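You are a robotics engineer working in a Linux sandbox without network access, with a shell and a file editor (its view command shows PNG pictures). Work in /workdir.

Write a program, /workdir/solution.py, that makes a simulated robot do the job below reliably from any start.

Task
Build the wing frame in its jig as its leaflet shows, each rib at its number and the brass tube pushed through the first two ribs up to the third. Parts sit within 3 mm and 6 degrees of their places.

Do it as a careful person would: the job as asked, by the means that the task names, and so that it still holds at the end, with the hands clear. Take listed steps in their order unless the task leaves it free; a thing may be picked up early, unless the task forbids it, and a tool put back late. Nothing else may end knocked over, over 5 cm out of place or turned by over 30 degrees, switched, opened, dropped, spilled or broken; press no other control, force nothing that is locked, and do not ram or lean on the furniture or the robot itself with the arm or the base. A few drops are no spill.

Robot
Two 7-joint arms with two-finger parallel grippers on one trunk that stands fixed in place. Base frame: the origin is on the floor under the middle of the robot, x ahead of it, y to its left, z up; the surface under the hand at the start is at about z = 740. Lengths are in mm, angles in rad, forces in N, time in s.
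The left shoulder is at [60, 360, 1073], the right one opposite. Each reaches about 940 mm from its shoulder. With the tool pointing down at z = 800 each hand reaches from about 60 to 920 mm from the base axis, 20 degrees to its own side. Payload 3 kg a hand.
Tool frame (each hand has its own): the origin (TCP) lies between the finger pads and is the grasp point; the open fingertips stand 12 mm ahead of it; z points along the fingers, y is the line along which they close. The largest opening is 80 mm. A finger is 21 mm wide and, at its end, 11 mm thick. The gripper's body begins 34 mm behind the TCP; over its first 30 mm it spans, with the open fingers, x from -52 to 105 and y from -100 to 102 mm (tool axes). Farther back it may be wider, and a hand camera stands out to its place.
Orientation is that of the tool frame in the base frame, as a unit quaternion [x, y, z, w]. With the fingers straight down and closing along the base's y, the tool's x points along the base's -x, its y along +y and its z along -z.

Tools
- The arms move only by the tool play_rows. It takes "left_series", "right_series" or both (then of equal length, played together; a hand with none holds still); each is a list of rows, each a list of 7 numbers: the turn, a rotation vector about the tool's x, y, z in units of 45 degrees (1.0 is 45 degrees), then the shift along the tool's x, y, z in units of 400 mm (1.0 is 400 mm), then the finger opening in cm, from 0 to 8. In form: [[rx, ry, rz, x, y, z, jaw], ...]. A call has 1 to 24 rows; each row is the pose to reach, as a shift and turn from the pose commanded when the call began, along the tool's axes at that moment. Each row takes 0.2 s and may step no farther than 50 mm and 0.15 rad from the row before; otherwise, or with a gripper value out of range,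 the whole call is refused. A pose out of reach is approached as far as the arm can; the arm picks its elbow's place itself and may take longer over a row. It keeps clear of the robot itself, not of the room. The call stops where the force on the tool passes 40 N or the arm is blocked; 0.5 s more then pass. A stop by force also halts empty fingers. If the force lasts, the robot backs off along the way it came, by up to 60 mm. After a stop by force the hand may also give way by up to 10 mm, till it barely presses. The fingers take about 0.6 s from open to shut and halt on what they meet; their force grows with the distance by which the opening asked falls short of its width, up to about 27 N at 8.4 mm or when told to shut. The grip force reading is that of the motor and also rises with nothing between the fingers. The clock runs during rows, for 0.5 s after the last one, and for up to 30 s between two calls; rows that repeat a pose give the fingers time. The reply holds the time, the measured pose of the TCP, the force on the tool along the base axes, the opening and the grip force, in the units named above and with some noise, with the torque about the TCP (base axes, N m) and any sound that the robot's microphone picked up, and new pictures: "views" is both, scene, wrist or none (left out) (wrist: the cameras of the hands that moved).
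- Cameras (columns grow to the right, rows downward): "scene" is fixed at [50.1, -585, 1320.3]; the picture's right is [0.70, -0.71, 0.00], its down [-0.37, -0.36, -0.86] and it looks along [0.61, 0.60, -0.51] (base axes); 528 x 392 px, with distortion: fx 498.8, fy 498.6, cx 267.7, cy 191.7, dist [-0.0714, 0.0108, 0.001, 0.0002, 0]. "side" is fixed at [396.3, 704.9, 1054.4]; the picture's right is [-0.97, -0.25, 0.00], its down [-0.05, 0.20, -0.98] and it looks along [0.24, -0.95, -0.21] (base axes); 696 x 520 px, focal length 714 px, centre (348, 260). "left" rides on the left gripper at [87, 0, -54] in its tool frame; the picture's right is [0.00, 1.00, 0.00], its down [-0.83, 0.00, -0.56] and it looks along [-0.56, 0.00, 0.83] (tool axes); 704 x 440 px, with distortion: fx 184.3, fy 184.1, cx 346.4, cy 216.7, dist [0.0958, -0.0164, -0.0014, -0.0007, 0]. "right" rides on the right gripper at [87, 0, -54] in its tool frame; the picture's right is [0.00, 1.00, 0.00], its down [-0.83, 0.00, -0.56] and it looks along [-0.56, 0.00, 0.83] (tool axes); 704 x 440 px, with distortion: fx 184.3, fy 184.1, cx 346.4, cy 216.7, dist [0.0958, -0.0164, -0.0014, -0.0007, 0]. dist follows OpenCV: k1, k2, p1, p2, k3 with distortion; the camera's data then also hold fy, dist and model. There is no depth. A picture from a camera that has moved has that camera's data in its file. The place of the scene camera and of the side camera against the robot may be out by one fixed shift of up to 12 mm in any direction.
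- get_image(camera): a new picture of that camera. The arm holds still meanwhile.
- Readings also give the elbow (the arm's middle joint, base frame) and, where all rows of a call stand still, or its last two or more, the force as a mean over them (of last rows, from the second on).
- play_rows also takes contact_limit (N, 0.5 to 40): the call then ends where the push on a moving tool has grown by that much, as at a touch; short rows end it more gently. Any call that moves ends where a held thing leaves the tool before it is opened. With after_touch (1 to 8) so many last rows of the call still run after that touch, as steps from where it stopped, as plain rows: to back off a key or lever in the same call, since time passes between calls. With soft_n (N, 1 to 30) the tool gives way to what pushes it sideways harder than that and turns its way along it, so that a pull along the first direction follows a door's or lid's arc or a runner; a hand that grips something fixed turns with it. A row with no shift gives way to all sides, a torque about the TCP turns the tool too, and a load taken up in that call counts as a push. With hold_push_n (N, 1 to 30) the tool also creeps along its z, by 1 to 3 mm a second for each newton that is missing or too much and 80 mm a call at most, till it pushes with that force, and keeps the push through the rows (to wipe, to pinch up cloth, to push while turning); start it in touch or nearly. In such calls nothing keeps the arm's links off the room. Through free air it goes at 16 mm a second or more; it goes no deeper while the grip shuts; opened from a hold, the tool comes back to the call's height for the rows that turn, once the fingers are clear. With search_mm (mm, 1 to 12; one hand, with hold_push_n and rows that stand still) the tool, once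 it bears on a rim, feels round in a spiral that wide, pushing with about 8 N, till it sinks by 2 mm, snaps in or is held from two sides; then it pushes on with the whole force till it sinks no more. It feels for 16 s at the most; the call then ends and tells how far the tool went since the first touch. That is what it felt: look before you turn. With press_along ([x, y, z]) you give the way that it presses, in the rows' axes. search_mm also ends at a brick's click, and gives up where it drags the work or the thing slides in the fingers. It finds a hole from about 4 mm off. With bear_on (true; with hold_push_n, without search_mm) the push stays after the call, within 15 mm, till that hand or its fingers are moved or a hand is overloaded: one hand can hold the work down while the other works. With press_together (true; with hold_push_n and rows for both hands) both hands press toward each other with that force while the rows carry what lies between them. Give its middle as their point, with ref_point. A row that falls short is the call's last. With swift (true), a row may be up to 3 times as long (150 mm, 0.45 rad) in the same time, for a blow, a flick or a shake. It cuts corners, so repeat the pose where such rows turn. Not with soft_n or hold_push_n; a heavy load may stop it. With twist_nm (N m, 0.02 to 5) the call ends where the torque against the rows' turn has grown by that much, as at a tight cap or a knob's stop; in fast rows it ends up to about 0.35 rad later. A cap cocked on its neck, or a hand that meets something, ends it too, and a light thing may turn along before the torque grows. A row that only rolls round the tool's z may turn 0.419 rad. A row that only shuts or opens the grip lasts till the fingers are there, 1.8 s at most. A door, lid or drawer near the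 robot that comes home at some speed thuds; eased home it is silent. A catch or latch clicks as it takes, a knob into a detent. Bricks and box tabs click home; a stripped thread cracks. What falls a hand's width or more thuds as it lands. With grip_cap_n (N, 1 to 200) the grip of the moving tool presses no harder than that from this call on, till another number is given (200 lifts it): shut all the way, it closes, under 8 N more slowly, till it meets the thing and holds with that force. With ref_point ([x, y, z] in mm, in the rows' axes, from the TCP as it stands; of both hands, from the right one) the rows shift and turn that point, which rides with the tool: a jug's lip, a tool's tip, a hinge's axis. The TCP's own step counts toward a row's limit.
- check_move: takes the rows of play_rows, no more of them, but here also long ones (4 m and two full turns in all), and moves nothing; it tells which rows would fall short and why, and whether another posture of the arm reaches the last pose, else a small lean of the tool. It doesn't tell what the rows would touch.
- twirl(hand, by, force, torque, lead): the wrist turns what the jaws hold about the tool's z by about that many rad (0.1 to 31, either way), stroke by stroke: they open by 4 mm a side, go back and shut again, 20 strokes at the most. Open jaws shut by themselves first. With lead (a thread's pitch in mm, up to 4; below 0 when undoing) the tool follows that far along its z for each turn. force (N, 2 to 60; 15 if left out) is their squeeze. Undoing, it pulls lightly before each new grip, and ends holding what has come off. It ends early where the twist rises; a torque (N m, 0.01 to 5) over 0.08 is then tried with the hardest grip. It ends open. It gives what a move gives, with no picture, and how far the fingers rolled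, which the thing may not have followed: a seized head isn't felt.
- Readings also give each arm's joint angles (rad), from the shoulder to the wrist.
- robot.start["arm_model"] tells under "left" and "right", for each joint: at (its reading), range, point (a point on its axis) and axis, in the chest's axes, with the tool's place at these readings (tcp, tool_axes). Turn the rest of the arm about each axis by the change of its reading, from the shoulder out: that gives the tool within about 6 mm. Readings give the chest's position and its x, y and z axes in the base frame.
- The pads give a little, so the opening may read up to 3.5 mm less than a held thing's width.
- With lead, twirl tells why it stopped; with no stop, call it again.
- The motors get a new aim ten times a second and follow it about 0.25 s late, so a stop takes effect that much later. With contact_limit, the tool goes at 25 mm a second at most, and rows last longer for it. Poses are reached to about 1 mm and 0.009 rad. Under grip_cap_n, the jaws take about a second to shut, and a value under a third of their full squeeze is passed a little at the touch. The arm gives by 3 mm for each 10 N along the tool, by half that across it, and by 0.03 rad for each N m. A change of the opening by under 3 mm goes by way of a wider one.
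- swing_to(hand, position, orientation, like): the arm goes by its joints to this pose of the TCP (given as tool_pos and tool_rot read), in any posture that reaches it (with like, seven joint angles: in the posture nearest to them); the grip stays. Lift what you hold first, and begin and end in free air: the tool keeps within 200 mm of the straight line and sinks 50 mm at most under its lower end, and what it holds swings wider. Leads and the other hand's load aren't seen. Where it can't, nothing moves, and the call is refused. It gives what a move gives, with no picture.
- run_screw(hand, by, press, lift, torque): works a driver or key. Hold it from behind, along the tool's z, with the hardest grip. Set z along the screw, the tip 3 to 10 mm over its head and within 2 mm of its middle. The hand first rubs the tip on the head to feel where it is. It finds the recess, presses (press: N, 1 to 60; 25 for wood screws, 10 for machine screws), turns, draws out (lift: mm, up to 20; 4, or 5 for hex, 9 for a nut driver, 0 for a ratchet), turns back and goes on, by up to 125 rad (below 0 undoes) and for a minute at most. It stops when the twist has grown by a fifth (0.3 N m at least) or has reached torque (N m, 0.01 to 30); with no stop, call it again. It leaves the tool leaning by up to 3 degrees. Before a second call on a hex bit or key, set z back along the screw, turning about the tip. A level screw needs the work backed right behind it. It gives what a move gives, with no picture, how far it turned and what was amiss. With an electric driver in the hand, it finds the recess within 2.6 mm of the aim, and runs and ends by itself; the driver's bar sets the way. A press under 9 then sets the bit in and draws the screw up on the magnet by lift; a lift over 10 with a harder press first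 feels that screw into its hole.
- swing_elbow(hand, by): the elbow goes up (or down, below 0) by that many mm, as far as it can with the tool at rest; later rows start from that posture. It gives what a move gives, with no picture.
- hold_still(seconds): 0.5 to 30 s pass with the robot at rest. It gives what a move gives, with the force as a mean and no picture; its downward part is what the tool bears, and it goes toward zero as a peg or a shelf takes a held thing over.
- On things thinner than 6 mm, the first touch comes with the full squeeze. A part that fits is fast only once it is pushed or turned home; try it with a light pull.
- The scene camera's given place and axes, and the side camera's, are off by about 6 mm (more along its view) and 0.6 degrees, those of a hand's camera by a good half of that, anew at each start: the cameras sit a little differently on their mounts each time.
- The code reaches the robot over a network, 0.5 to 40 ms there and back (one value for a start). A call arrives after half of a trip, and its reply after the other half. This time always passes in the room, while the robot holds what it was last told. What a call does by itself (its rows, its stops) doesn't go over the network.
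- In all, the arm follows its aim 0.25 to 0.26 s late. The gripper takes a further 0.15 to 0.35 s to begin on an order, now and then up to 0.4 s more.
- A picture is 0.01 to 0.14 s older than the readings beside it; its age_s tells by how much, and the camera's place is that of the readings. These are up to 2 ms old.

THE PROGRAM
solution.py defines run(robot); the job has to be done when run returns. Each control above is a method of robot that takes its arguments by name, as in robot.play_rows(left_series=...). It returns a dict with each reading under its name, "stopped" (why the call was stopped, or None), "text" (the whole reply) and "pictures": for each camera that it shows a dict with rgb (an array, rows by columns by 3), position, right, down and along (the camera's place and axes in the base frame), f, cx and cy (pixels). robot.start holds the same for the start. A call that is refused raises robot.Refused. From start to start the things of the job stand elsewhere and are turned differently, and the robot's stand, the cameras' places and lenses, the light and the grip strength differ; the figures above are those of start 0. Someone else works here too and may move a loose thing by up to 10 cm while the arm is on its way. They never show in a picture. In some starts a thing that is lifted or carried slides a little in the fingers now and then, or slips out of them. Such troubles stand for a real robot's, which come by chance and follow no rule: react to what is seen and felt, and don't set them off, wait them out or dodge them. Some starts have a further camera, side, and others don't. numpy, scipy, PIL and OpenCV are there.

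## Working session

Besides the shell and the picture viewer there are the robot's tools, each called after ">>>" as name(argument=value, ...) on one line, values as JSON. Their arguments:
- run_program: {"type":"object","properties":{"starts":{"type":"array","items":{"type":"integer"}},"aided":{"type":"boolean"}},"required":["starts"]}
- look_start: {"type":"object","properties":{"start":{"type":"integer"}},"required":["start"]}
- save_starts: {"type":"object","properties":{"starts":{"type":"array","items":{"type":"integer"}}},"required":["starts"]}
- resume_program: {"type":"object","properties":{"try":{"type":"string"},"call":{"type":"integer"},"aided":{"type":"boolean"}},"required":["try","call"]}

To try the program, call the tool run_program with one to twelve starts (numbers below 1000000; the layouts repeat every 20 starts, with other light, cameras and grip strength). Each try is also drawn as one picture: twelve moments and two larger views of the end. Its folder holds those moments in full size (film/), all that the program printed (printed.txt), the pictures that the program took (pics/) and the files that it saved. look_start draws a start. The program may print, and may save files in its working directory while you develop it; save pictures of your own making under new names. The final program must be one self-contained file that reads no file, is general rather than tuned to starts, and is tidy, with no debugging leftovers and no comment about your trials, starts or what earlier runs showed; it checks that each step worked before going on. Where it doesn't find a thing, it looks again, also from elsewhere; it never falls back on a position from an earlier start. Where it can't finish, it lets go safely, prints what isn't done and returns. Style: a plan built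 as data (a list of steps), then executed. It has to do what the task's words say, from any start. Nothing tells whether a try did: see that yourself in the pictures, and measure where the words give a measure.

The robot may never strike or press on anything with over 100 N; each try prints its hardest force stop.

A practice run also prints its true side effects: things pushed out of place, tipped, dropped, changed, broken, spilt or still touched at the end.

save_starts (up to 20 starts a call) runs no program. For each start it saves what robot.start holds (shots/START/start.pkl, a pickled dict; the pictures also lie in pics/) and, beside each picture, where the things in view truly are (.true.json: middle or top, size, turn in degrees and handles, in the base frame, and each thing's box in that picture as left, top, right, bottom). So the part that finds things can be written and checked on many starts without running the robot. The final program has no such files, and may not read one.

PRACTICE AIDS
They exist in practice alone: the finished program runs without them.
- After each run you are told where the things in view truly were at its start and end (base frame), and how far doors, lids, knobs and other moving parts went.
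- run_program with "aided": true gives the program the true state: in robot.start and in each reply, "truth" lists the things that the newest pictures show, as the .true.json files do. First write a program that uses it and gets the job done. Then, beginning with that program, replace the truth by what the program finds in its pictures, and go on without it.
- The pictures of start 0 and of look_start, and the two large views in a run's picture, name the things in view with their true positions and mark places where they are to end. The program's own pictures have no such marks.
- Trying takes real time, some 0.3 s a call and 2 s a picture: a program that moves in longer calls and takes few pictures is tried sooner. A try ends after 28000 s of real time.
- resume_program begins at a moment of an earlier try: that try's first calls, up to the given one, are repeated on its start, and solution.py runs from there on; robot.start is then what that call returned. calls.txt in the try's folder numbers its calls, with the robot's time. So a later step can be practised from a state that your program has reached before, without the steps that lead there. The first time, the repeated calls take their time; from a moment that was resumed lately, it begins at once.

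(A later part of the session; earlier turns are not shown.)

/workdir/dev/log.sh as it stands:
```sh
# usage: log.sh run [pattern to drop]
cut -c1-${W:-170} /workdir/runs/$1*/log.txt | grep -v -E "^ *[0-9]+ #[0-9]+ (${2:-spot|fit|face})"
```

```bash
cd /workdir; for s in 119 2 3 5 7 9 11 15; do echo == $s; W=200 sh dev/log.sh 046_start$s/ 'face|STATE|ribs|parked|can_go|spot|fit|found|press |last look' | awk '/gripped rib 2/{f=1} f' | cut -c11-; done
```

```text
== 119
== 2
== 3
== 5
== 7
== 9
== 11
== 15cut: '/workdir/runs/046_start119/*/log.txt': No such file or directory
cut: '/workdir/runs/046_start2/*/log.txt': No such file or directory
cut: '/workdir/runs/046_start3/*/log.txt': No such file or directory
cut: '/workdir/runs/046_start5/*/log.txt': No such file or directory
cut: '/workdir/runs/046_start7/*/log.txt': No such file or directory
cut: '/workdir/runs/046_start9/*/log.txt': No such file or directory
cut: '/workdir/runs/046_start11/*/log.txt': No such file or directory
cut: '/workdir/runs/046_start15/*/log.txt': No such file or directory
```

```bash
cd /workdir; cat > dev/log.sh <<'EOF'
# usage: log.sh run [pattern to drop]
cut -c1-${W:-170} /workdir/runs/$1/log.txt | grep -v -E "^ *[0-9]+ #[0-9]+ (${2:-spot|fit|face})"
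EOF
for s in 119 2 3 5 7 9 11 15; do echo == $s; W=200 sh dev/log.sh 046_start$s 'face|STATE|ribs|parked|can_go|spot|fit|found|press |last look|HOLD' | awk '/gripped rib 2/{f=1} f' | cut -c11- | sed 's/rib1 .*//'; done
```

```text
== 119
gripped rib 2 3.40 4.00 (-0.27 0.04 0.53) (-0.10 0.13 -0.06)
T-held rib 2 (-0.18 0.40 -3.52) (-90.00 0.00)
T-held rib 2 (-0.71 -0.02 0.16) (-90.00 0.00)
TRIAL True 0.70 first 0.21 end 0.21 x 0.39 (-1.05 0.79 4.69) 
T-held rib 2 (-0.53 -0.42 -0.76) (-90.00 0.00)
TRIAL True 1.00 first 5.81 end 5.81 x 1.50 (-0.37 0.08 1.65) 
T-held rib 2 (-0.30 -0.02 -0.54) (-90.00 0.00)
TRIAL True 1.30 first 5.51 end 5.51 x 1.69 (-0.20 0.27 1.54) 
T-held rib 2 (-0.60 0.08 -0.24) (-90.00 1.00)
TRIAL True 1.60 first 5.41 end 5.41 x 1.75 (-0.15 -0.06 1.37) 
T-held rib 2 (-0.58 -0.25 -0.29) (-90.00 1.00)
TRIAL True 1.90 first 5.61 end 5.61 x 2.09 (-0.48 -0.22 2.89) 
T-held rib 2 (-1.08 -0.54 -0.03) (-90.00 1.00)
T-moved lower spar (605.00 -54.00 770.00 -90.00 0.00) (605.00 -54.00 771.00 -90.00 21.00)
TRIAL True -1.00 first 0.51 end 0.41 x -0.55 (-0.85 0.29 3.86) 
T-held rib 2 (-0.56 0.43 -0.27) (-90.00 1.00)
T-moved lower spar (605.00 -54.00 771.00 -90.00 21.00) (605.00 -54.00 771.00 -90.00 24.00)
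TRIAL True -1.40 first 5.11 end 5.11 x -0.91 (0.01 -0.89 1.26) 
T-moved rib 1 (635.00 91.00 777.00 -90.00 0.00) (635.00 91.00 778.00 -90.00 3.00)
T-held rib 2 (-0.58 -0.19 -0.89) (-90.00 1.00)
T-moved lower spar (605.00 -54.00 771.00 -90.00 24.00) (605.00 -54.00 771.00 -90.00 29.00)
TRIAL True 1.10 first 5.11 end 5.11 x 0.89 (0.10 0.34 1.70) 
T-held rib 2 (-0.41 0.02 -0.00) (-90.00 1.00)
T-moved lower spar (605.00 -54.00 771.00 -90.00 29.00) (605.00 -54.00 771.00 -90.00 32.00)
TRIAL True 1.40 first 5.51 end 5.51 x 1.83 (-0.39 0.00 2.83) 
T-held rib 2 (-0.70 -0.22 -0.84) (-90.00 3.00)
T-moved lower spar (605.00 -54.00 771.00 -90.00 32.00) (605.00 -54.00 772.00 -90.00 62.00)
TRIAL False 0.70 first 13.91 end 1.21 x 1.26 (0.36 -0.14 3.94) 
T-held rib 2 (-0.71 -0.42 -1.10) (-90.00 3.00)
T-moved lower spar (605.00 -54.00 772.00 -90.00 62.00) (605.00 -54.00 772.00 -90.00 69.00)
TRIAL False 0 first 13.41 end 1.11 x 0.58 (0.08 0.18 4.81) 
ROLLED False 0.70
T-held rib 2 (-0.13 -0.31 -0.05) (-90.00 3.00)
poke 0 0 11 [-0.24 -0.75 1.10 | -0.27 -0.11 0.12] (0.17 0.43 3.75)
T-moved rib 2 (633.00 47.00 808.00 -90.00 3.00) (632.00 46.00 778.00 -90.00 2.00)
T-moved lower spar (605.00 -54.00 772.00 -90.00 69.00) (604.00 -54.00 771.00 -90.00 90.00)
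PLACED rib 2 0.94 [-1.62 -0.11 2.20 | -0.54 2.41 0.03] (1.70 0.13 3.62)
wipe True (0.68 0.07 1.38) (0.20 -0.50 -0.10)
drag (0.00 0.00 0.00) (0.20 -0.50 -0.10)
drag (4.50 0.80 -0.10) (-2.60 0.90 3.20)
wiped (10.68 0.67 1.28) (-4.50 0.80 6.70)
PLACED rib 2 0.85 [-0.14 0.25 1.85 | -1.23 2.21 0.17] (0.21 0.51 3.15)
STILL WRONG
== 2
gripped rib 2 3.60 4.00 (-0.34 0.28 -0.29) (-0.18 0.16 0.01)
T-held rib 2 (0.03 -0.42 0.07) (-90.00 0.00)
T-held rib 2 (0.33 -0.22 -0.53) (-90.00 0.00)
TRIAL True 0.70 first -0.29 end -0.29 x 0.54 (-0.92 0.03 4.08) 
T-held rib 2 (0.67 -0.10 -0.28) (-90.00 0.00)
TRIAL True 1.00 first 3.11 end 0.01 x 0.76 (-0.95 0.41 4.48) 
T-held rib 2 (0.41 -0.18 -0.25) (-90.00 0.00)
TRIAL True 1.30 first 0.01 end -0.09 x 0.92 (-1.53 0.44 4.14) 
T-held rib 2 (0.19 -0.22 -0.36) (-90.00 0.00)
TRIAL True 1.60 first 4.91 end 4.91 x 0.84 (-0.31 -0.03 1.21) 
T-held rib 2 (0.66 -0.37 0.20) (-90.00 0.00)
TRIAL True 1.90 first 5.71 end 5.71 x 2.35 (-0.53 -0.33 3.43) 
T-moved rib 1 (536.00 -60.00 777.00 -90.00 0.00) (535.00 -61.00 789.00 -91.00 24.00)
T-held rib 2 (-0.07 -0.32 -0.13) (-90.00 0.00)
T-moved lower spar (505.00 -204.00 770.00 -90.00 0.00) (505.00 -204.00 780.00 -90.00 23.00)
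TRIAL True -1.00 first -0.19 end -0.29 x -0.34 (0.28 -0.93 4.45) 
T-held rib 2 (0.01 0.18 0.25) (-90.00 0.00)
TRIAL True -1.40 first -0.19 end -0.29 x -1.04 (-0.88 0.00 4.22) 
T-moved rib 1 (535.00 -61.00 789.00 -91.00 24.00) (536.00 -60.00 778.00 -90.00 2.00)
T-held rib 2 (-0.17 0.25 -0.23) (-90.00 0.00)
T-moved lower spar (505.00 -204.00 780.00 -90.00 23.00) (505.00 -203.00 771.00 -90.00 90.00)
TRIAL True 1.10 first 2.01 end 1.81 x 1.40 (-0.76 -0.73 3.62) 
T-held rib 2 (-0.27 -0.14 -0.33) (-90.00 0.00)
TRIAL False 0 first 14.21 end 1.41 x 0.58 (0.20 0.20 4.29) 
ROLLED True 1.10
T-held rib 2 (0.53 0.22 -0.42) (-90.00 0.00)
poke 0 0 11 [0.48 0.51 1.90 | -0.01 0.21 -0.07] (-0.21 -0.26 4.53)
T-moved rib 2 (533.00 -105.00 807.00 -90.00 0.00) (534.00 -104.00 778.00 -90.00 2.00)
PLACED rib 2 0.91 [0.39 0.05 2.12 | -0.52 2.45 -0.07] (0.42 0.09 3.56)
wipe True (0.27 0.35 2.14) (0.20 0.10 0.60)
drag (0.00 0.00 0.00) (0.20 0.10 0.60)
drag (4.90 0.50 0.20) (-0.30 1.30 1.90)
wiped (9.77 0.75 2.04) (-2.00 -0.60 4.00)
PLACED rib 2 0.99 [0.21 0.04 2.24 | -0.32 2.40 -0.07] (0.24 0.08 3.65)
STILL WRONG
== 3
gripped rib 2 3.50 4.00 (-0.27 0.60 0.46) (-0.16 -0.18 0.31)
T-held rib 2 (0.10 -0.09 -0.57) (-90.00 0.00)
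T-held rib 2 (0.66 -0.08 0.10) (-90.00 0.00)
TRIAL True 0.70 first 4.77 end 4.77 x 0.32 (-0.61 0.22 1.31) 
T-held rib 2 (-0.04 0.02 -0.10) (-90.00 0.00)
TRIAL True 1.00 first 5.87 end 5.87 x 1.22 (-0.65 0.21 1.78) 
T-held rib 2 (0.08 -0.14 -0.08) (-90.00 1.00)
TRIAL True 1.30 first 5.97 end 5.97 x 1.84 (-0.30 0.07 1.71) 
T-held rib 2 (0.32 0.34 -0.05) (-90.00 0.00)
TRIAL True 1.60 first 5.77 end 5.77 x 1.70 (-0.50 0.12 1.50) 
T-held rib 2 (0.46 0.30 -0.70) (-90.00 0.00)
TRIAL True 1.90 first 5.87 end 5.87 x 2.02 (-0.17 0.35 1.81) 
T-held rib 2 (-0.14 0.50 -0.20) (-90.00 0.00)
TRIAL True -1.00 first 0.17 end 0.17 x -1.44 (-0.85 1.12 4.43) 
T-held rib 2 (0.18 0.28 -0.58) (-90.00 0.00)
TRIAL True -1.40 first 0.27 end 0.27 x -0.74 (-0.87 0.68 4.88) 
T-held rib 2 (0.26 0.31 -0.30) (-90.00 0.00)
TRIAL True 1.10 first 5.97 end 5.97 x 1.36 (0.19 0.27 1.52) 
T-held rib 2 (0.48 0.42 -0.28) (-90.00 0.00)
TRIAL True 1.40 first 5.87 end 5.87 x 1.92 (-0.45 0.53 1.64) 
T-moved rib 1 (635.00 40.00 777.00 -90.00 0.00) (636.00 40.00 778.00 -90.00 3.00)
T-held rib 2 (-0.19 0.28 0.04) (-90.00 0.00)
T-moved lower spar (605.00 -104.00 770.00 -90.00 0.00) (606.00 -103.00 771.00 -90.00 45.00)
TRIAL False 0.70 first 13.67 end 2.67 x 0.14 (0.17 0.36 4.91) 
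T-held rib 2 (-0.04 0.58 -0.41) (-90.00 0.00)
T-moved lower spar (606.00 -103.00 771.00 -90.00 45.00) (606.00 -103.00 771.00 -90.00 90.00)
TRIAL False 0 first 12.87 end 1.47 x 0.32 (0.05 0.27 4.74) 
ROLLED False 0.70
T-held rib 2 (0.36 -0.00 -0.20) (-90.00 0.00)
poke 0 0 11 [-0.38 0.03 1.73 | 0.12 -0.01 -0.02] (-0.75 0.28 3.75)
T-moved rib 2 (633.00 -4.00 807.00 -90.00 0.00) (633.00 -3.00 778.00 -90.00 2.00)
PLACED rib 2 0.92 [-0.08 0.25 2.09 | -0.56 2.48 -0.13] (0.17 0.33 3.55)
wipe True (0.21 0.65 1.98) (0.10 -0.10 -0.50)
drag (0.00 0.00 0.00) (0.10 -0.10 -0.50)
drag (5.30 1.10 -0.10) (-0.10 -0.20 3.90)
wiped (9.81 -0.55 2.18) (-2.90 -0.10 4.40)
PLACED rib 2 0.98 [-0.36 0.22 2.27 | -0.19 2.37 -0.03] (0.44 0.24 3.67)
STILL WRONG
== 5
gripped rib 2 3.50 4.00 (0.28 0.18 0.18) (-0.01 0.01 0.12)
T-held rib 2 (0.93 -0.02 -0.01) (-90.00 0.00)
T-held rib 2 (0.79 0.18 -0.15) (-90.00 0.00)
TRIAL True 0.70 first 6.00 end 6.00 x 1.17 (0.21 -0.31 1.47) 
T-held rib 2 (0.55 0.70 -0.19) (-90.00 0.00)
TRIAL True 1.00 first 6.10 end 6.10 x 1.53 (-0.26 0.27 1.80) 
T-held rib 2 (1.45 0.01 -2.09) (-90.00 3.00)
TRIAL True 1.30 first 5.40 end 5.40 x 1.84 (-0.19 0.26 2.89) 
T-held rib 2 (1.25 -0.70 -1.29) (-90.00 3.00)
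TRIAL True 1.60 first 5.50 end 5.50 x 1.30 (-0.74 0.19 2.88) 
T-held rib 2 (1.07 0.30 -1.47) (-90.00 3.00)
TRIAL True 1.90 first 5.50 end 5.50 x 2.36 (-0.19 0.34 3.24) 
T-held rib 2 (1.77 0.06 -1.87) (-90.00 3.00)
T-moved lower spar (555.00 -104.00 770.00 -90.00 0.00) (555.00 -104.00 771.00 -90.00 22.00)
TRIAL True -1.00 first 2.30 end 2.20 x -0.98 (-0.11 -0.05 3.63) 
T-moved rib 1 (585.00 40.00 777.00 -90.00 0.00) (586.00 40.00 778.00 -90.00 3.00)
T-held rib 2 (1.55 -0.12 -1.29) (-90.00 3.00)
T-moved lower spar (555.00 -104.00 771.00 -90.00 22.00) (555.00 -103.00 772.00 -90.00 66.00)
TRIAL False 0 first 13.90 end 2.20 x 0.38 (-0.84 0.52 4.67) 
ROLLED True -1.00
T-held rib 2 (1.74 -0.44 -2.11) (-90.00 3.00)
poke 0 0 11 [-0.17 -0.15 2.33 | -0.16 -0.23 -0.15] (-0.70 0.43 4.85)
T-moved rib 2 (584.00 -4.00 806.00 -90.00 3.00) (584.00 -3.00 778.00 -90.00 2.00)
T-moved lower spar (555.00 -103.00 772.00 -90.00 66.00) (554.00 -103.00 771.00 -90.00 90.00)
PLACED rib 2 0.93 [-0.13 0.15 1.94 | -0.73 2.21 0.09] (0.20 0.29 3.24)
wipe True (0.25 0.01 1.83) (0.60 0.40 -0.40)
drag (0.00 0.00 0.00) (0.60 0.40 -0.40)
drag (5.10 0.40 0.10) (-1.60 0.10 4.20)
wiped (8.95 0.61 1.83) (-3.90 -0.30 4.40)
PLACED rib 2 0.98 [0.78 0.26 2.24 | -0.06 2.37 0.10] (0.80 0.42 3.64)
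STILL WRONG
== 7
gripped rib 2 4.00 4.00 (-0.26 0.32 -0.09) (-0.14 -0.11 0.17)
T-held rib 2 (-1.21 -0.17 0.96) (-90.00 0.00)
T-moved rib 1 (585.00 -10.00 777.00 -90.00 0.00) (584.00 -10.00 789.00 -92.00 24.00)
T-held rib 2 (-1.35 -0.30 0.73) (-90.00 0.00)
T-moved lower spar (555.00 -154.00 770.00 -90.00 0.00) (554.00 -153.00 780.00 -90.00 24.00)
TRIAL True 0.70 first -1.35 end -1.45 x 0.32 (-0.38 0.12 4.23) 
T-moved rib 1 (584.00 -10.00 789.00 -92.00 24.00) (585.00 -10.00 777.00 -90.00 0.00)
T-held rib 2 (-0.71 0.37 1.26) (-90.00 0.00)
T-moved lower spar (554.00 -153.00 780.00 -90.00 24.00) (555.00 -154.00 770.00 -90.00 0.00)
TRIAL True 1.00 first -1.35 end -1.35 x 0.94 (-1.17 0.88 4.07) 
T-held rib 2 (-1.01 0.57 1.26) (-90.00 0.00)
TRIAL True 1.30 first 4.55 end 4.55 x 2.14 (-0.66 1.36 3.29) 
T-held rib 2 (-1.31 0.08 0.76) (-90.00 0.00)
TRIAL True 1.60 first 4.35 end 4.35 x 2.74 (0.05 0.41 2.67) 
T-held rib 2 (-1.41 -0.01 0.76) (-90.00 0.00)
TRIAL True 1.90 first 4.25 end 4.25 x 2.47 (-0.04 0.97 2.61) 
T-moved rib 1 (585.00 -10.00 777.00 -90.00 0.00) (584.00 -10.00 788.00 -91.00 23.00)
T-held rib 2 (-1.21 -0.07 0.86) (-90.00 0.00)
T-moved lower spar (555.00 -154.00 770.00 -90.00 0.00) (554.00 -152.00 780.00 -90.00 25.00)
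TRIAL True -1.00 first -1.35 end -1.35 x -0.02 (-0.63 -0.14 4.31) 
T-moved rib 1 (584.00 -10.00 788.00 -91.00 23.00) (585.00 -10.00 778.00 -90.00 3.00)
T-held rib 2 (-1.13 -0.20 1.54) (-90.00 0.00)
T-moved lower spar (554.00 -152.00 780.00 -90.00 25.00) (555.00 -153.00 771.00 -90.00 30.00)
TRIAL True -1.40 first 4.95 end 4.95 x -0.62 (0.38 0.67 1.25) 
T-held rib 2 (-1.16 0.05 -3.37) (-90.00 1.00)
T-moved lower spar (555.00 -153.00 771.00 -90.00 30.00) (555.00 -153.00 772.00 -90.00 64.00)
TRIAL True 1.10 first 3.25 end 3.25 x 1.48 (-0.40 1.14 3.67) 
T-held rib 2 (-1.51 -0.04 -3.24) (-90.00 1.00)
TRIAL True 1.40 first 6.05 end 6.05 x 1.25 (-0.08 1.14 1.55) 
T-held rib 2 (-0.66 -0.52 -2.91) (-90.00 1.00)
T-moved lower spar (555.00 -153.00 772.00 -90.00 64.00) (555.00 -153.00 771.00 -90.00 75.00)
TRIAL False 0.70 first 14.55 end 4.55 x 1.47 (-0.34 0.52 4.84) 
T-held rib 2 (-1.38 0.48 -2.79) (-90.00 0.00)
T-moved lower spar (555.00 -153.00 771.00 -90.00 75.00) (554.00 -153.00 771.00 -90.00 90.00)
TRIAL False 1.00 first 13.85 end 3.85 x 0.66 (-0.21 -0.43 4.40) 
T-held rib 2 (-1.31 0.16 -2.64) (-90.00 2.00)
TRIAL False 1.30 first 13.95 end 3.55 x 0.94 (-0.27 0.38 4.47) 
T-held rib 2 (-1.31 -0.04 -3.34) (-90.00 2.00)
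TRIAL False 1.60 first 13.85 end 3.25 x 2.24 (0.15 1.10 4.05) 
T-held rib 2 (-1.31 0.36 -2.84) (-90.00 2.00)
TRIAL False 1.90 first 14.65 end 3.35 x 1.54 (0.00 0.74 4.72) 
T-held rib 2 (-0.61 -0.34 -3.24) (-90.00 2.00)
TRIAL False -1.00 first 14.35 end 3.55 x -0.66 (-0.59 0.76 4.30) 
T-held rib 2 (-1.41 0.26 -2.74) (-90.00 2.00)
TRIAL False -1.40 first 13.75 end 3.55 x -0.86 (-0.57 0.67 4.41) 
T-held rib 2 (-1.21 -0.14 -2.94) (-90.00 2.00)
TRIAL False 1.10 first 13.85 end 3.45 x 1.44 (0.45 1.38 4.05) 
T-held rib 2 (-0.81 -0.06 -3.24) (-90.00 2.00)
TRIAL False 1.40 first 14.55 end 3.55 x 1.24 (-0.21 0.11 4.52) 
T-held rib 2 (-0.61 -0.46 -3.04) (-90.00 2.00)
poke 0 0 11 [0.53 -0.14 3.22 | -0.51 -0.05 -0.02] (-0.45 0.95 4.21)
T-held rib 2 (-1.33 0.37 -2.95) (-90.00 2.00)
poke -0.70 0 11 [-0.07 -0.09 3.41 | 0.06 0.07 -0.04] (-0.90 0.77 3.82)
T-held rib 2 (-0.81 0.34 -3.04) (-90.00 2.00)
poke 0 0 11 [0.37 0.14 3.48 | 0.05 0.08 -0.26] (-0.59 1.33 4.49)
T-held rib 2 (-1.41 -0.09 -2.54) (-90.00 2.00)
poke 0.70 0 11 [0.73 -0.18 3.41 | -0.06 -0.03 0.20] (0.18 0.04 4.37)
T-held rib 2 (-1.01 -0.57 -2.84) (-90.00 2.00)
poke 0 1 11 [0.53 0.58 3.34 | 0.28 0.09 0.32] (-0.25 -0.24 4.19)
T-held rib 2 (-0.71 -0.14 -2.94) (-90.00 2.00)
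poke 0 -1 11 [0.04 -0.02 3.38 | 0.06 -0.13 -0.02] (-0.54 1.37 3.68)
T-held rib 2 (-1.18 -0.04 -2.69) (-90.00 2.00)
poke -1.60 0 11 [-0.93 -0.13 3.62 | -0.16 0.10 -0.04] (0.00 1.23 4.23)
T-held rib 2 (-1.96 -0.41 -3.41) (-90.00 2.00)
T-moved lower spar (554.00 -153.00 771.00 -90.00 90.00) (554.00 -152.00 772.00 -90.00 121.00)
poke 1.60 0 11 [1.82 -0.17 2.68 | -0.07 -0.47 0.42] (-0.67 0.21 3.86)
T-moved rib 1 (585.00 -10.00 778.00 -90.00 3.00) (585.00 -10.00 777.00 -90.00 0.00)
T-moved rib 2 (580.00 -55.00 803.00 -90.00 2.00) (584.00 -54.00 777.00 -90.00 0.00)
T-moved lower spar (554.00 -152.00 772.00 -90.00 121.00) (555.00 -152.00 770.00 -90.00 180.00)
PLACED rib 2 0.93 [0.54 -0.23 0.18 | -0.60 0.13 0.40] (0.54 0.46 0.25)
FINE
wipe True (0.06 0.79 -0.22) (-0.40 0.10 0.60)
drag (0.00 0.00 0.00) (-0.40 0.10 0.60)
drag (4.70 0.70 0.10) (-2.80 -0.90 3.90)
wiped (10.36 0.69 -0.02) (-3.80 1.10 3.50)
PLACED rib 2 0.97 [0.45 -0.17 0.30 | -0.47 0.14 0.45] (0.45 0.53 0.38)
RIGHTED
== 9
gripped rib 2 3.50 4.00 (0.16 -0.08 0.35) (-0.03 -0.01 -0.09)
T-held rib 2 (0.04 0.24 -0.68) (-90.00 0.00)
T-held rib 2 (-0.36 0.24 0.22) (-90.00 0.00)
TRIAL True 0.70 first 5.44 end 5.44 x 0.68 (-0.04 0.99 3.06) 
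T-held rib 2 (0.14 0.44 -0.27) (-90.00 0.00)
TRIAL True 1.00 first 5.54 end 5.54 x 1.18 (-0.12 1.01 2.99) 
T-held rib 2 (-0.20 -0.04 -0.81) (-90.00 0.00)
TRIAL True 1.30 first 5.44 end 5.44 x 1.76 (-0.48 0.47 1.48) 
T-held rib 2 (-0.22 0.42 -0.14) (-90.00 0.00)
TRIAL True 1.60 first 5.44 end 5.44 x 1.78 (-0.40 0.78 1.43) 
T-held rib 2 (0.16 0.22 -0.56) (-90.00 0.00)
TRIAL True 1.90 first 5.24 end 5.24 x 2.24 (-0.24 0.66 2.94) 
T-held rib 2 (-0.30 -0.32 -0.51) (-90.00 0.00)
TRIAL True -1.00 first -0.46 end -0.56 x -0.84 (-0.73 1.23 4.35) 
T-held rib 2 (0.02 -0.00 -0.09) (-90.00 0.00)
TRIAL True -1.40 first -0.26 end -0.26 x -1.24 (-0.85 0.61 4.81) 
T-held rib 2 (-0.14 0.47 -0.26) (-90.00 0.00)
TRIAL True 1.10 first 5.24 end 5.24 x 1.18 (-0.36 0.55 1.81) 
T-held rib 2 (0.44 0.20 0.42) (-90.00 0.00)
TRIAL True 1.40 first 5.64 end 5.64 x 1.18 (-0.45 0.86 3.16) 
T-moved rib 1 (585.00 -60.00 777.00 -90.00 0.00) (586.00 -60.00 789.00 -92.00 24.00)
T-held rib 2 (0.04 -0.00 -0.58) (-90.00 0.00)
T-moved lower spar (555.00 -204.00 770.00 -90.00 0.00) (555.00 -202.00 780.00 -90.00 26.00)
TRIAL False 0.70 first 14.04 end 0.94 x -0.62 (-0.32 0.20 4.34) 
T-held rib 2 (-0.34 -0.10 -0.96) (-90.00 1.00)
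TRIAL False 1.00 first 14.24 end 0.94 x -0.52 (-0.59 0.27 3.91) 
T-held rib 2 (0.04 0.47 0.03) (-90.00 1.00)
TRIAL False 1.30 first 13.54 end 0.94 x -0.52 (-1.10 0.28 4.20) 
T-moved rib 1 (586.00 -60.00 789.00 -92.00 24.00) (585.00 -60.00 777.00 -90.00 0.00)
T-held rib 2 (0.24 -0.08 -0.38) (-90.00 1.00)
T-moved lower spar (555.00 -202.00 780.00 -90.00 26.00) (555.00 -203.00 770.00 -90.00 0.00)
TRIAL False 1.60 first 13.84 end -0.36 x -0.50 (-0.70 0.38 4.18) 
T-held rib 2 (-0.26 -0.38 -0.18) (-90.00 1.00)
TRIAL False 1.90 first 13.64 end 5.24 x 1.48 (-0.68 0.47 4.11) 
T-moved rib 1 (585.00 -60.00 777.00 -90.00 0.00) (585.00 -60.00 788.00 -91.00 23.00)
T-held rib 2 (-0.40 -0.54 -0.51) (-90.00 0.00)
T-moved lower spar (555.00 -203.00 770.00 -90.00 0.00) (555.00 -202.00 780.00 -90.00 22.00)
TRIAL False -1.00 first 13.54 end -0.46 x -0.98 (-0.84 0.94 3.75) 
T-moved rib 1 (585.00 -60.00 788.00 -91.00 23.00) (584.00 -60.00 778.00 -90.00 3.00)
T-held rib 2 (-0.36 -0.32 -0.68) (-90.00 0.00)
T-moved lower spar (555.00 -202.00 780.00 -90.00 22.00) (555.00 -202.00 771.00 -90.00 72.00)
TRIAL False -1.40 first 14.74 end -0.36 x -1.02 (0.73 0.12 3.43) 
T-held rib 2 (0.04 -0.43 0.32) (-90.00 1.00)
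T-moved lower spar (555.00 -202.00 771.00 -90.00 72.00) (555.00 -202.00 771.00 -91.00 90.00)
TRIAL False 1.10 first 13.84 end 0.94 x 1.68 (-0.58 1.27 4.39) 
T-held rib 2 (0.42 0.52 0.31) (-90.00 0.00)
TRIAL False 1.40 first 13.34 end 1.04 x 1.52 (-0.85 1.35 4.26) 
T-held rib 2 (-0.08 -0.08 -0.49) (-90.00 0.00)
poke 0 0 11 [-0.15 -0.14 1.33 | 0.09 0.02 0.01] (-0.43 1.04 4.30)
T-moved rib 2 (583.00 -104.00 807.00 -90.00 0.00) (583.00 -104.00 778.00 -90.00 2.00)
PLACED rib 2 0.95 [-0.25 -0.61 2.21 | -0.85 2.35 -0.02] (0.32 0.65 3.59)
wipe True (0.25 0.08 1.74) (0.70 0.10 -0.30)
drag (0.00 0.00 0.00) (0.70 0.10 -0.30)
drag (4.80 0.10 -0.10) (-2.30 1.00 4.70)
wiped (9.85 -0.62 1.64) (-4.40 -0.20 5.30)
PLACED rib 2 0.97 [-0.33 -0.45 2.25 | -0.68 2.36 -0.03] (0.40 0.50 3.64)
STILL WRONG
== 11
gripped rib 2 3.60 4.00 (0.10 -0.44 -0.22) (-0.04 0.13 0.09)
T-held rib 2 (-0.33 -0.01 0.05) (-90.00 0.00)
T-held rib 2 (-0.03 0.36 -0.26) (-90.00 0.00)
TRIAL True 0.70 first 5.38 end 5.38 x 0.42 (-0.37 -0.08 1.30) 
T-held rib 2 (-0.13 0.56 -0.46) (-90.00 0.00)
TRIAL True 1.00 first 0.18 end 0.18 x 0.84 (-1.86 -0.48 4.64) 
T-held rib 2 (0.17 0.36 -0.16) (-90.00 0.00)
TRIAL True 1.30 first 5.58 end 5.58 x 1.36 (-0.26 -0.16 1.66) 
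T-held rib 2 (0.05 0.26 -0.87) (-90.00 0.00)
TRIAL True 1.60 first 5.98 end 5.98 x 1.60 (-0.70 -0.23 2.35) 
T-held rib 2 (0.25 -0.04 0.23) (-90.00 0.00)
TRIAL True 1.90 first 5.98 end 5.98 x 2.46 (-0.36 -0.24 2.18) 
T-held rib 2 (-0.23 -0.12 -0.75) (-90.00 0.00)
TRIAL True -1.00 first 6.08 end 6.08 x -1.10 (-0.14 0.72 1.24) 
T-held rib 2 (0.15 0.33 -0.87) (-90.00 0.00)
TRIAL True -1.40 first 5.98 end 5.98 x -1.44 (-0.42 -0.12 1.99) 
T-held rib 2 (-0.27 -0.20 -0.39) (-90.00 0.00)
TRIAL True 1.10 first 0.18 end 0.18 x 0.70 (0.07 -0.28 3.69) 
T-held rib 2 (-0.45 -0.53 -0.07) (-90.00 0.00)
TRIAL True 1.40 first 5.78 end 5.78 x 1.86 (-0.31 0.02 1.84) 
T-held rib 2 (-0.43 -0.04 -0.55) (-90.00 0.00)
TRIAL False 0.70 first 14.18 end 0.18 x 0.40 (-1.30 -0.53 4.21) 
T-held rib 2 (0.15 0.16 -0.77) (-90.00 1.00)
TRIAL False 1.00 first 14.18 end 0.28 x 0.58 (-1.49 -0.14 4.66) 
T-held rib 2 (-0.05 -0.08 -0.17) (-90.00 1.00)
TRIAL False 1.30 first 13.78 end 5.48 x 1.66 (-0.64 -0.18 4.25) 
T-held rib 2 (-1.00 -0.49 -3.40) (-90.00 5.00)
TRIAL False 1.60 first 13.68 end 5.88 x 2.54 (-0.17 -0.68 4.35) 
T-held rib 2 (-0.53 -0.45 -3.36) (-90.00 6.00)
TRIAL False 1.90 first 13.88 end 4.98 x 2.62 (-0.22 -0.88 4.26) 
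T-held rib 2 (-0.85 0.01 -3.47) (-90.00 6.00)
TRIAL False -1.00 first 13.58 end 6.18 x -0.49 (0.37 -0.07 4.45) 
T-held rib 2 (-0.77 -0.27 -3.39) (-90.00 6.00)
TRIAL False -1.40 first 14.18 end 6.68 x -1.26 (0.50 -0.70 4.66) 
T-held rib 2 (-0.25 -0.39 -2.97) (-90.00 6.00)
TRIAL False 1.10 first 13.88 end 5.08 x 2.11 (0.09 -0.19 4.46) 
T-held rib 2 (-0.80 -0.08 -3.34) (-90.00 6.00)
TRIAL False 1.40 first 13.88 end 4.68 x 1.08 (-0.64 -0.92 4.52) 
T-held rib 2 (-1.00 0.02 -3.14) (-90.00 6.00)
poke 0 0 11 [0.58 0.32 4.89 | -0.07 -0.12 0.20] (-0.13 -0.17 4.56)
T-held rib 2 (-0.40 -0.33 -2.84) (-90.00 5.00)
poke -0.70 0 11 [0.02 0.81 6.12 | 0.16 -0.12 -0.24] (0.45 0.00 3.61)
T-held rib 2 (-0.35 0.49 -2.87) (-90.00 5.00)
poke 0 0 11 [0.25 0.23 4.28 | 0.16 -0.35 -0.01] (-0.33 -0.30 2.04)
T-moved rib 1 (585.00 -60.00 777.00 -90.00 0.00) (586.00 -60.00 778.00 -90.00 3.00)
T-held rib 2 (-0.40 -0.35 -3.50) (-90.00 5.00)
T-moved lower spar (555.00 -204.00 770.00 -90.00 0.00) (555.00 -204.00 771.00 -90.00 38.00)
poke 0.70 0 11 [0.66 -0.35 4.30 | 0.06 -0.23 -0.03] (-0.46 -0.21 1.90)
T-moved rib 1 (586.00 -60.00 778.00 -90.00 3.00) (588.00 -60.00 779.00 -89.00 7.00)
T-held rib 2 (-0.57 0.18 -3.09) (-90.00 5.00)
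T-moved lower spar (555.00 -204.00 771.00 -90.00 38.00) (555.00 -202.00 771.00 -90.00 34.00)
poke 0 1 11 [0.79 0.49 4.38 | 0.18 0.01 0.20] (-0.64 -0.55 2.77)
T-held rib 2 (-0.60 -0.18 -3.44) (-90.00 5.00)
T-moved lower spar (555.00 -202.00 771.00 -90.00 34.00) (555.00 -202.00 770.00 -90.00 0.00)
poke 0 -1 11 [0.52 -0.38 3.34 | -0.05 -0.33 -0.01] (0.31 0.21 3.90)
T-held rib 2 (-0.47 -0.50 -2.59) (-90.00 3.00)
poke -1.60 0 11 [-1.13 -0.02 6.59 | -0.06 -0.10 -0.01] (0.19 0.16 4.84)
T-held rib 2 (-0.27 0.30 -2.39) (-90.00 3.00)
poke 1.60 0 11 [2.24 0.10 6.26 | -0.28 0.47 0.45] (-0.05 -0.10 2.96)
T-held rib 2 (-0.78 -0.32 -2.83) (-90.00 4.00)
poke 0 2 11 [0.81 0.51 3.81 | 0.28 -0.10 0.09] (-0.04 -0.81 3.67)
T-held rib 2 (-0.70 -0.46 -2.84) (-90.00 4.00)
poke 0 -2 11 [0.39 0.16 2.75 | -0.19 -0.22 -0.23] (0.29 0.16 3.74)
T-moved rib 2 (583.00 -104.00 804.00 -90.00 4.00) (583.00 -104.00 777.00 -90.00 0.00)
PLACED rib 2 0.95 [0.15 -0.37 0.23 | -0.94 0.22 -0.16] (0.15 0.62 0.36)
FINE
wipe True (0.17 -0.00 -0.07) (0.10 0.80 0.30)
drag (0.00 0.00 0.00) (0.10 0.80 0.30)
drag (4.70 0.60 0.00) (-2.00 -0.70 5.30)
wiped (10.27 -0.10 -0.17) (-2.00 0.70 4.10)
PLACED rib 2 0.97 [0.07 -0.37 0.25 | -0.76 0.13 -0.14] (0.07 0.60 0.33)
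RIGHTED
== 15
gripped rib 2 3.50 4.00 (-0.23 -0.12 0.67) (-0.07 0.02 -0.02)
T-held rib 2 (0.10 -0.30 -0.77) (-90.00 0.00)
T-held rib 2 (-0.54 -0.45 -0.20) (-90.00 0.00)
TRIAL True 0.70 first 0.19 end 0.19 x 0.23 (0.33 -0.88 4.29) 
T-held rib 2 (-0.10 -0.17 -0.07) (-90.00 0.00)
TRIAL True 1.00 first 5.79 end 5.79 x 1.60 (-0.23 -0.18 2.57) 
T-held rib 2 (0.36 -0.45 -0.40) (-90.00 1.00)
TRIAL True 1.30 first 5.79 end 5.79 x 1.68 (0.09 0.60 2.97) 
T-held rib 2 (0.28 0.43 -0.18) (-90.00 1.00)
TRIAL True 1.60 first 5.39 end 5.39 x 1.64 (0.04 0.66 2.83) 
T-held rib 2 (0.24 0.29 -0.23) (-90.00 2.00)
TRIAL True 1.90 first 5.29 end 5.29 x 2.24 (0.00 0.71 1.31) 
T-moved rib 1 (535.00 40.00 777.00 -90.00 0.00) (535.00 40.00 788.00 -91.00 23.00)
T-held rib 2 (0.04 -0.32 -0.33) (-90.00 1.00)
T-moved lower spar (505.00 -104.00 770.00 -90.00 0.00) (504.00 -103.00 780.00 -90.00 21.00)
TRIAL True -1.00 first 0.79 end 0.29 x -0.65 (-0.77 0.24 4.57) 
T-held rib 2 (-0.16 -0.42 0.27) (-90.00 0.00)
TRIAL True -1.40 first 0.19 end -0.11 x -1.59 (-0.43 0.57 4.81) 
T-moved rib 1 (535.00 40.00 788.00 -91.00 23.00) (536.00 40.00 778.00 -90.00 3.00)
T-held rib 2 (-0.10 -0.40 -0.07) (-90.00 1.00)
T-moved lower spar (504.00 -103.00 780.00 -90.00 21.00) (506.00 -102.00 772.00 -90.00 68.00)
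TRIAL True 1.10 first 3.89 end 1.99 x 1.01 (-0.35 0.86 4.88) 
T-held rib 2 (0.20 -0.10 0.03) (-90.00 1.00)
T-moved lower spar (506.00 -102.00 772.00 -90.00 68.00) (506.00 -102.00 771.00 -90.00 90.00)
TRIAL False 0 first 13.89 end 1.39 x -0.29 (-0.77 0.19 4.43) 
ROLLED True 1.10
T-held rib 2 (-0.20 0.30 0.13) (-90.00 1.00)
poke 0 0 11 [0.09 0.03 1.02 | -0.07 0.12 0.06] (-0.75 1.21 4.57)
T-moved rib 2 (533.00 -3.00 808.00 -90.00 1.00) (533.00 -4.00 778.00 -90.00 2.00)
PLACED rib 2 0.92 [-0.22 -0.44 2.18 | -1.34 2.28 -0.14] (0.29 0.66 3.52)
wipe True (-1.09 -0.16 1.86) (-0.30 0.10 0.30)
drag (0.00 0.00 0.00) (-0.30 0.10 0.30)
drag (3.70 0.40 0.00) (-1.80 0.20 4.50)
wiped (7.51 -0.26 1.66) (-5.20 0.00 6.40)
PLACED rib 2 0.97 [-0.28 0.09 2.14 | -0.31 2.43 -0.44] (0.37 0.61 3.57)
STILL WRONG
```

```bash
cd /workdir; ls; ls dev src; wc -l src/*; cat dev/build.sh; cat dev/final.py
```

```text
__pycache__
all.txt
dev
final.py
pics
runs
shots
solution.py
src
src_030
src_044
start0
dev:
V.pkl
ba.py
ba2.py
base.py
build.sh
e1.py
e2.py
e3.py
e4.py
e5.py
ed.py
final.py
fitdims.py
geo.py
h2.py
hook.py
hviews.pkl
ik.py
jigviews.pkl
layouts.py
log.sh
mc.py
notes.py
off.py
ortho.py
rect.py
sh.py
sheet.py
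survey_hook.py
t1.py
t10.py
t11.py
t12.py
t13.py
t14.py
t15.py
t16.py
t17.py
t18.py
t19.py
t2.py
t20.py
t21.py
t22.py
t23.py
t24.py
t25.py
t26.py
t27.py
t28.py
t29.py
t3.py
t30.py
t31.py
t32.py
t33.py
t34.py
t35.py
t36.py
t37.py
t38.py
t39.py
t4.py
t40.py
t5.py
t50.py
t51.py
t52.py
t53.py
t54.py
t55.py
t6.py
t60.py
t61.py
t62.py
t63.py
t64.py
t7.py
t70.py
t71.py
t72.py
t73.py
t74.py
t8.py
t9.py
x1.py
x2.py
x3.py
x4.py
x5.py
x6.py
x7.py
x8.py

src:
a_geometry.py
b_models.py
c_vision.py
d_hand.py
e_bench.py
f_grip.py
g_steps.py
h_plan.py
  165 src/a_geometry.py
  203 src/b_models.py
  257 src/c_vision.py
  194 src/d_hand.py
  279 src/e_bench.py
  333 src/f_grip.py
  423 src/g_steps.py
  114 src/h_plan.py
 1968 total
cd /workdir; cat src/*.py dev/notes.py dev/hook.py > solution.py; echo "$1" >> solution.py; python -m py_compile solution.py
import glob,re,ast
t=''.join(open(f).read() for f in sorted(glob.glob('/workdir/src/*.py')))
t=re.sub(r'(?m)^\s*note\(.*\)\n','',t)
ast.parse(t); assert 'note(' not in t
open('/workdir/final.py','w').write(t); print(t.count('\n'),'lines; longest',max(map(len,t.split('\n'))))
```

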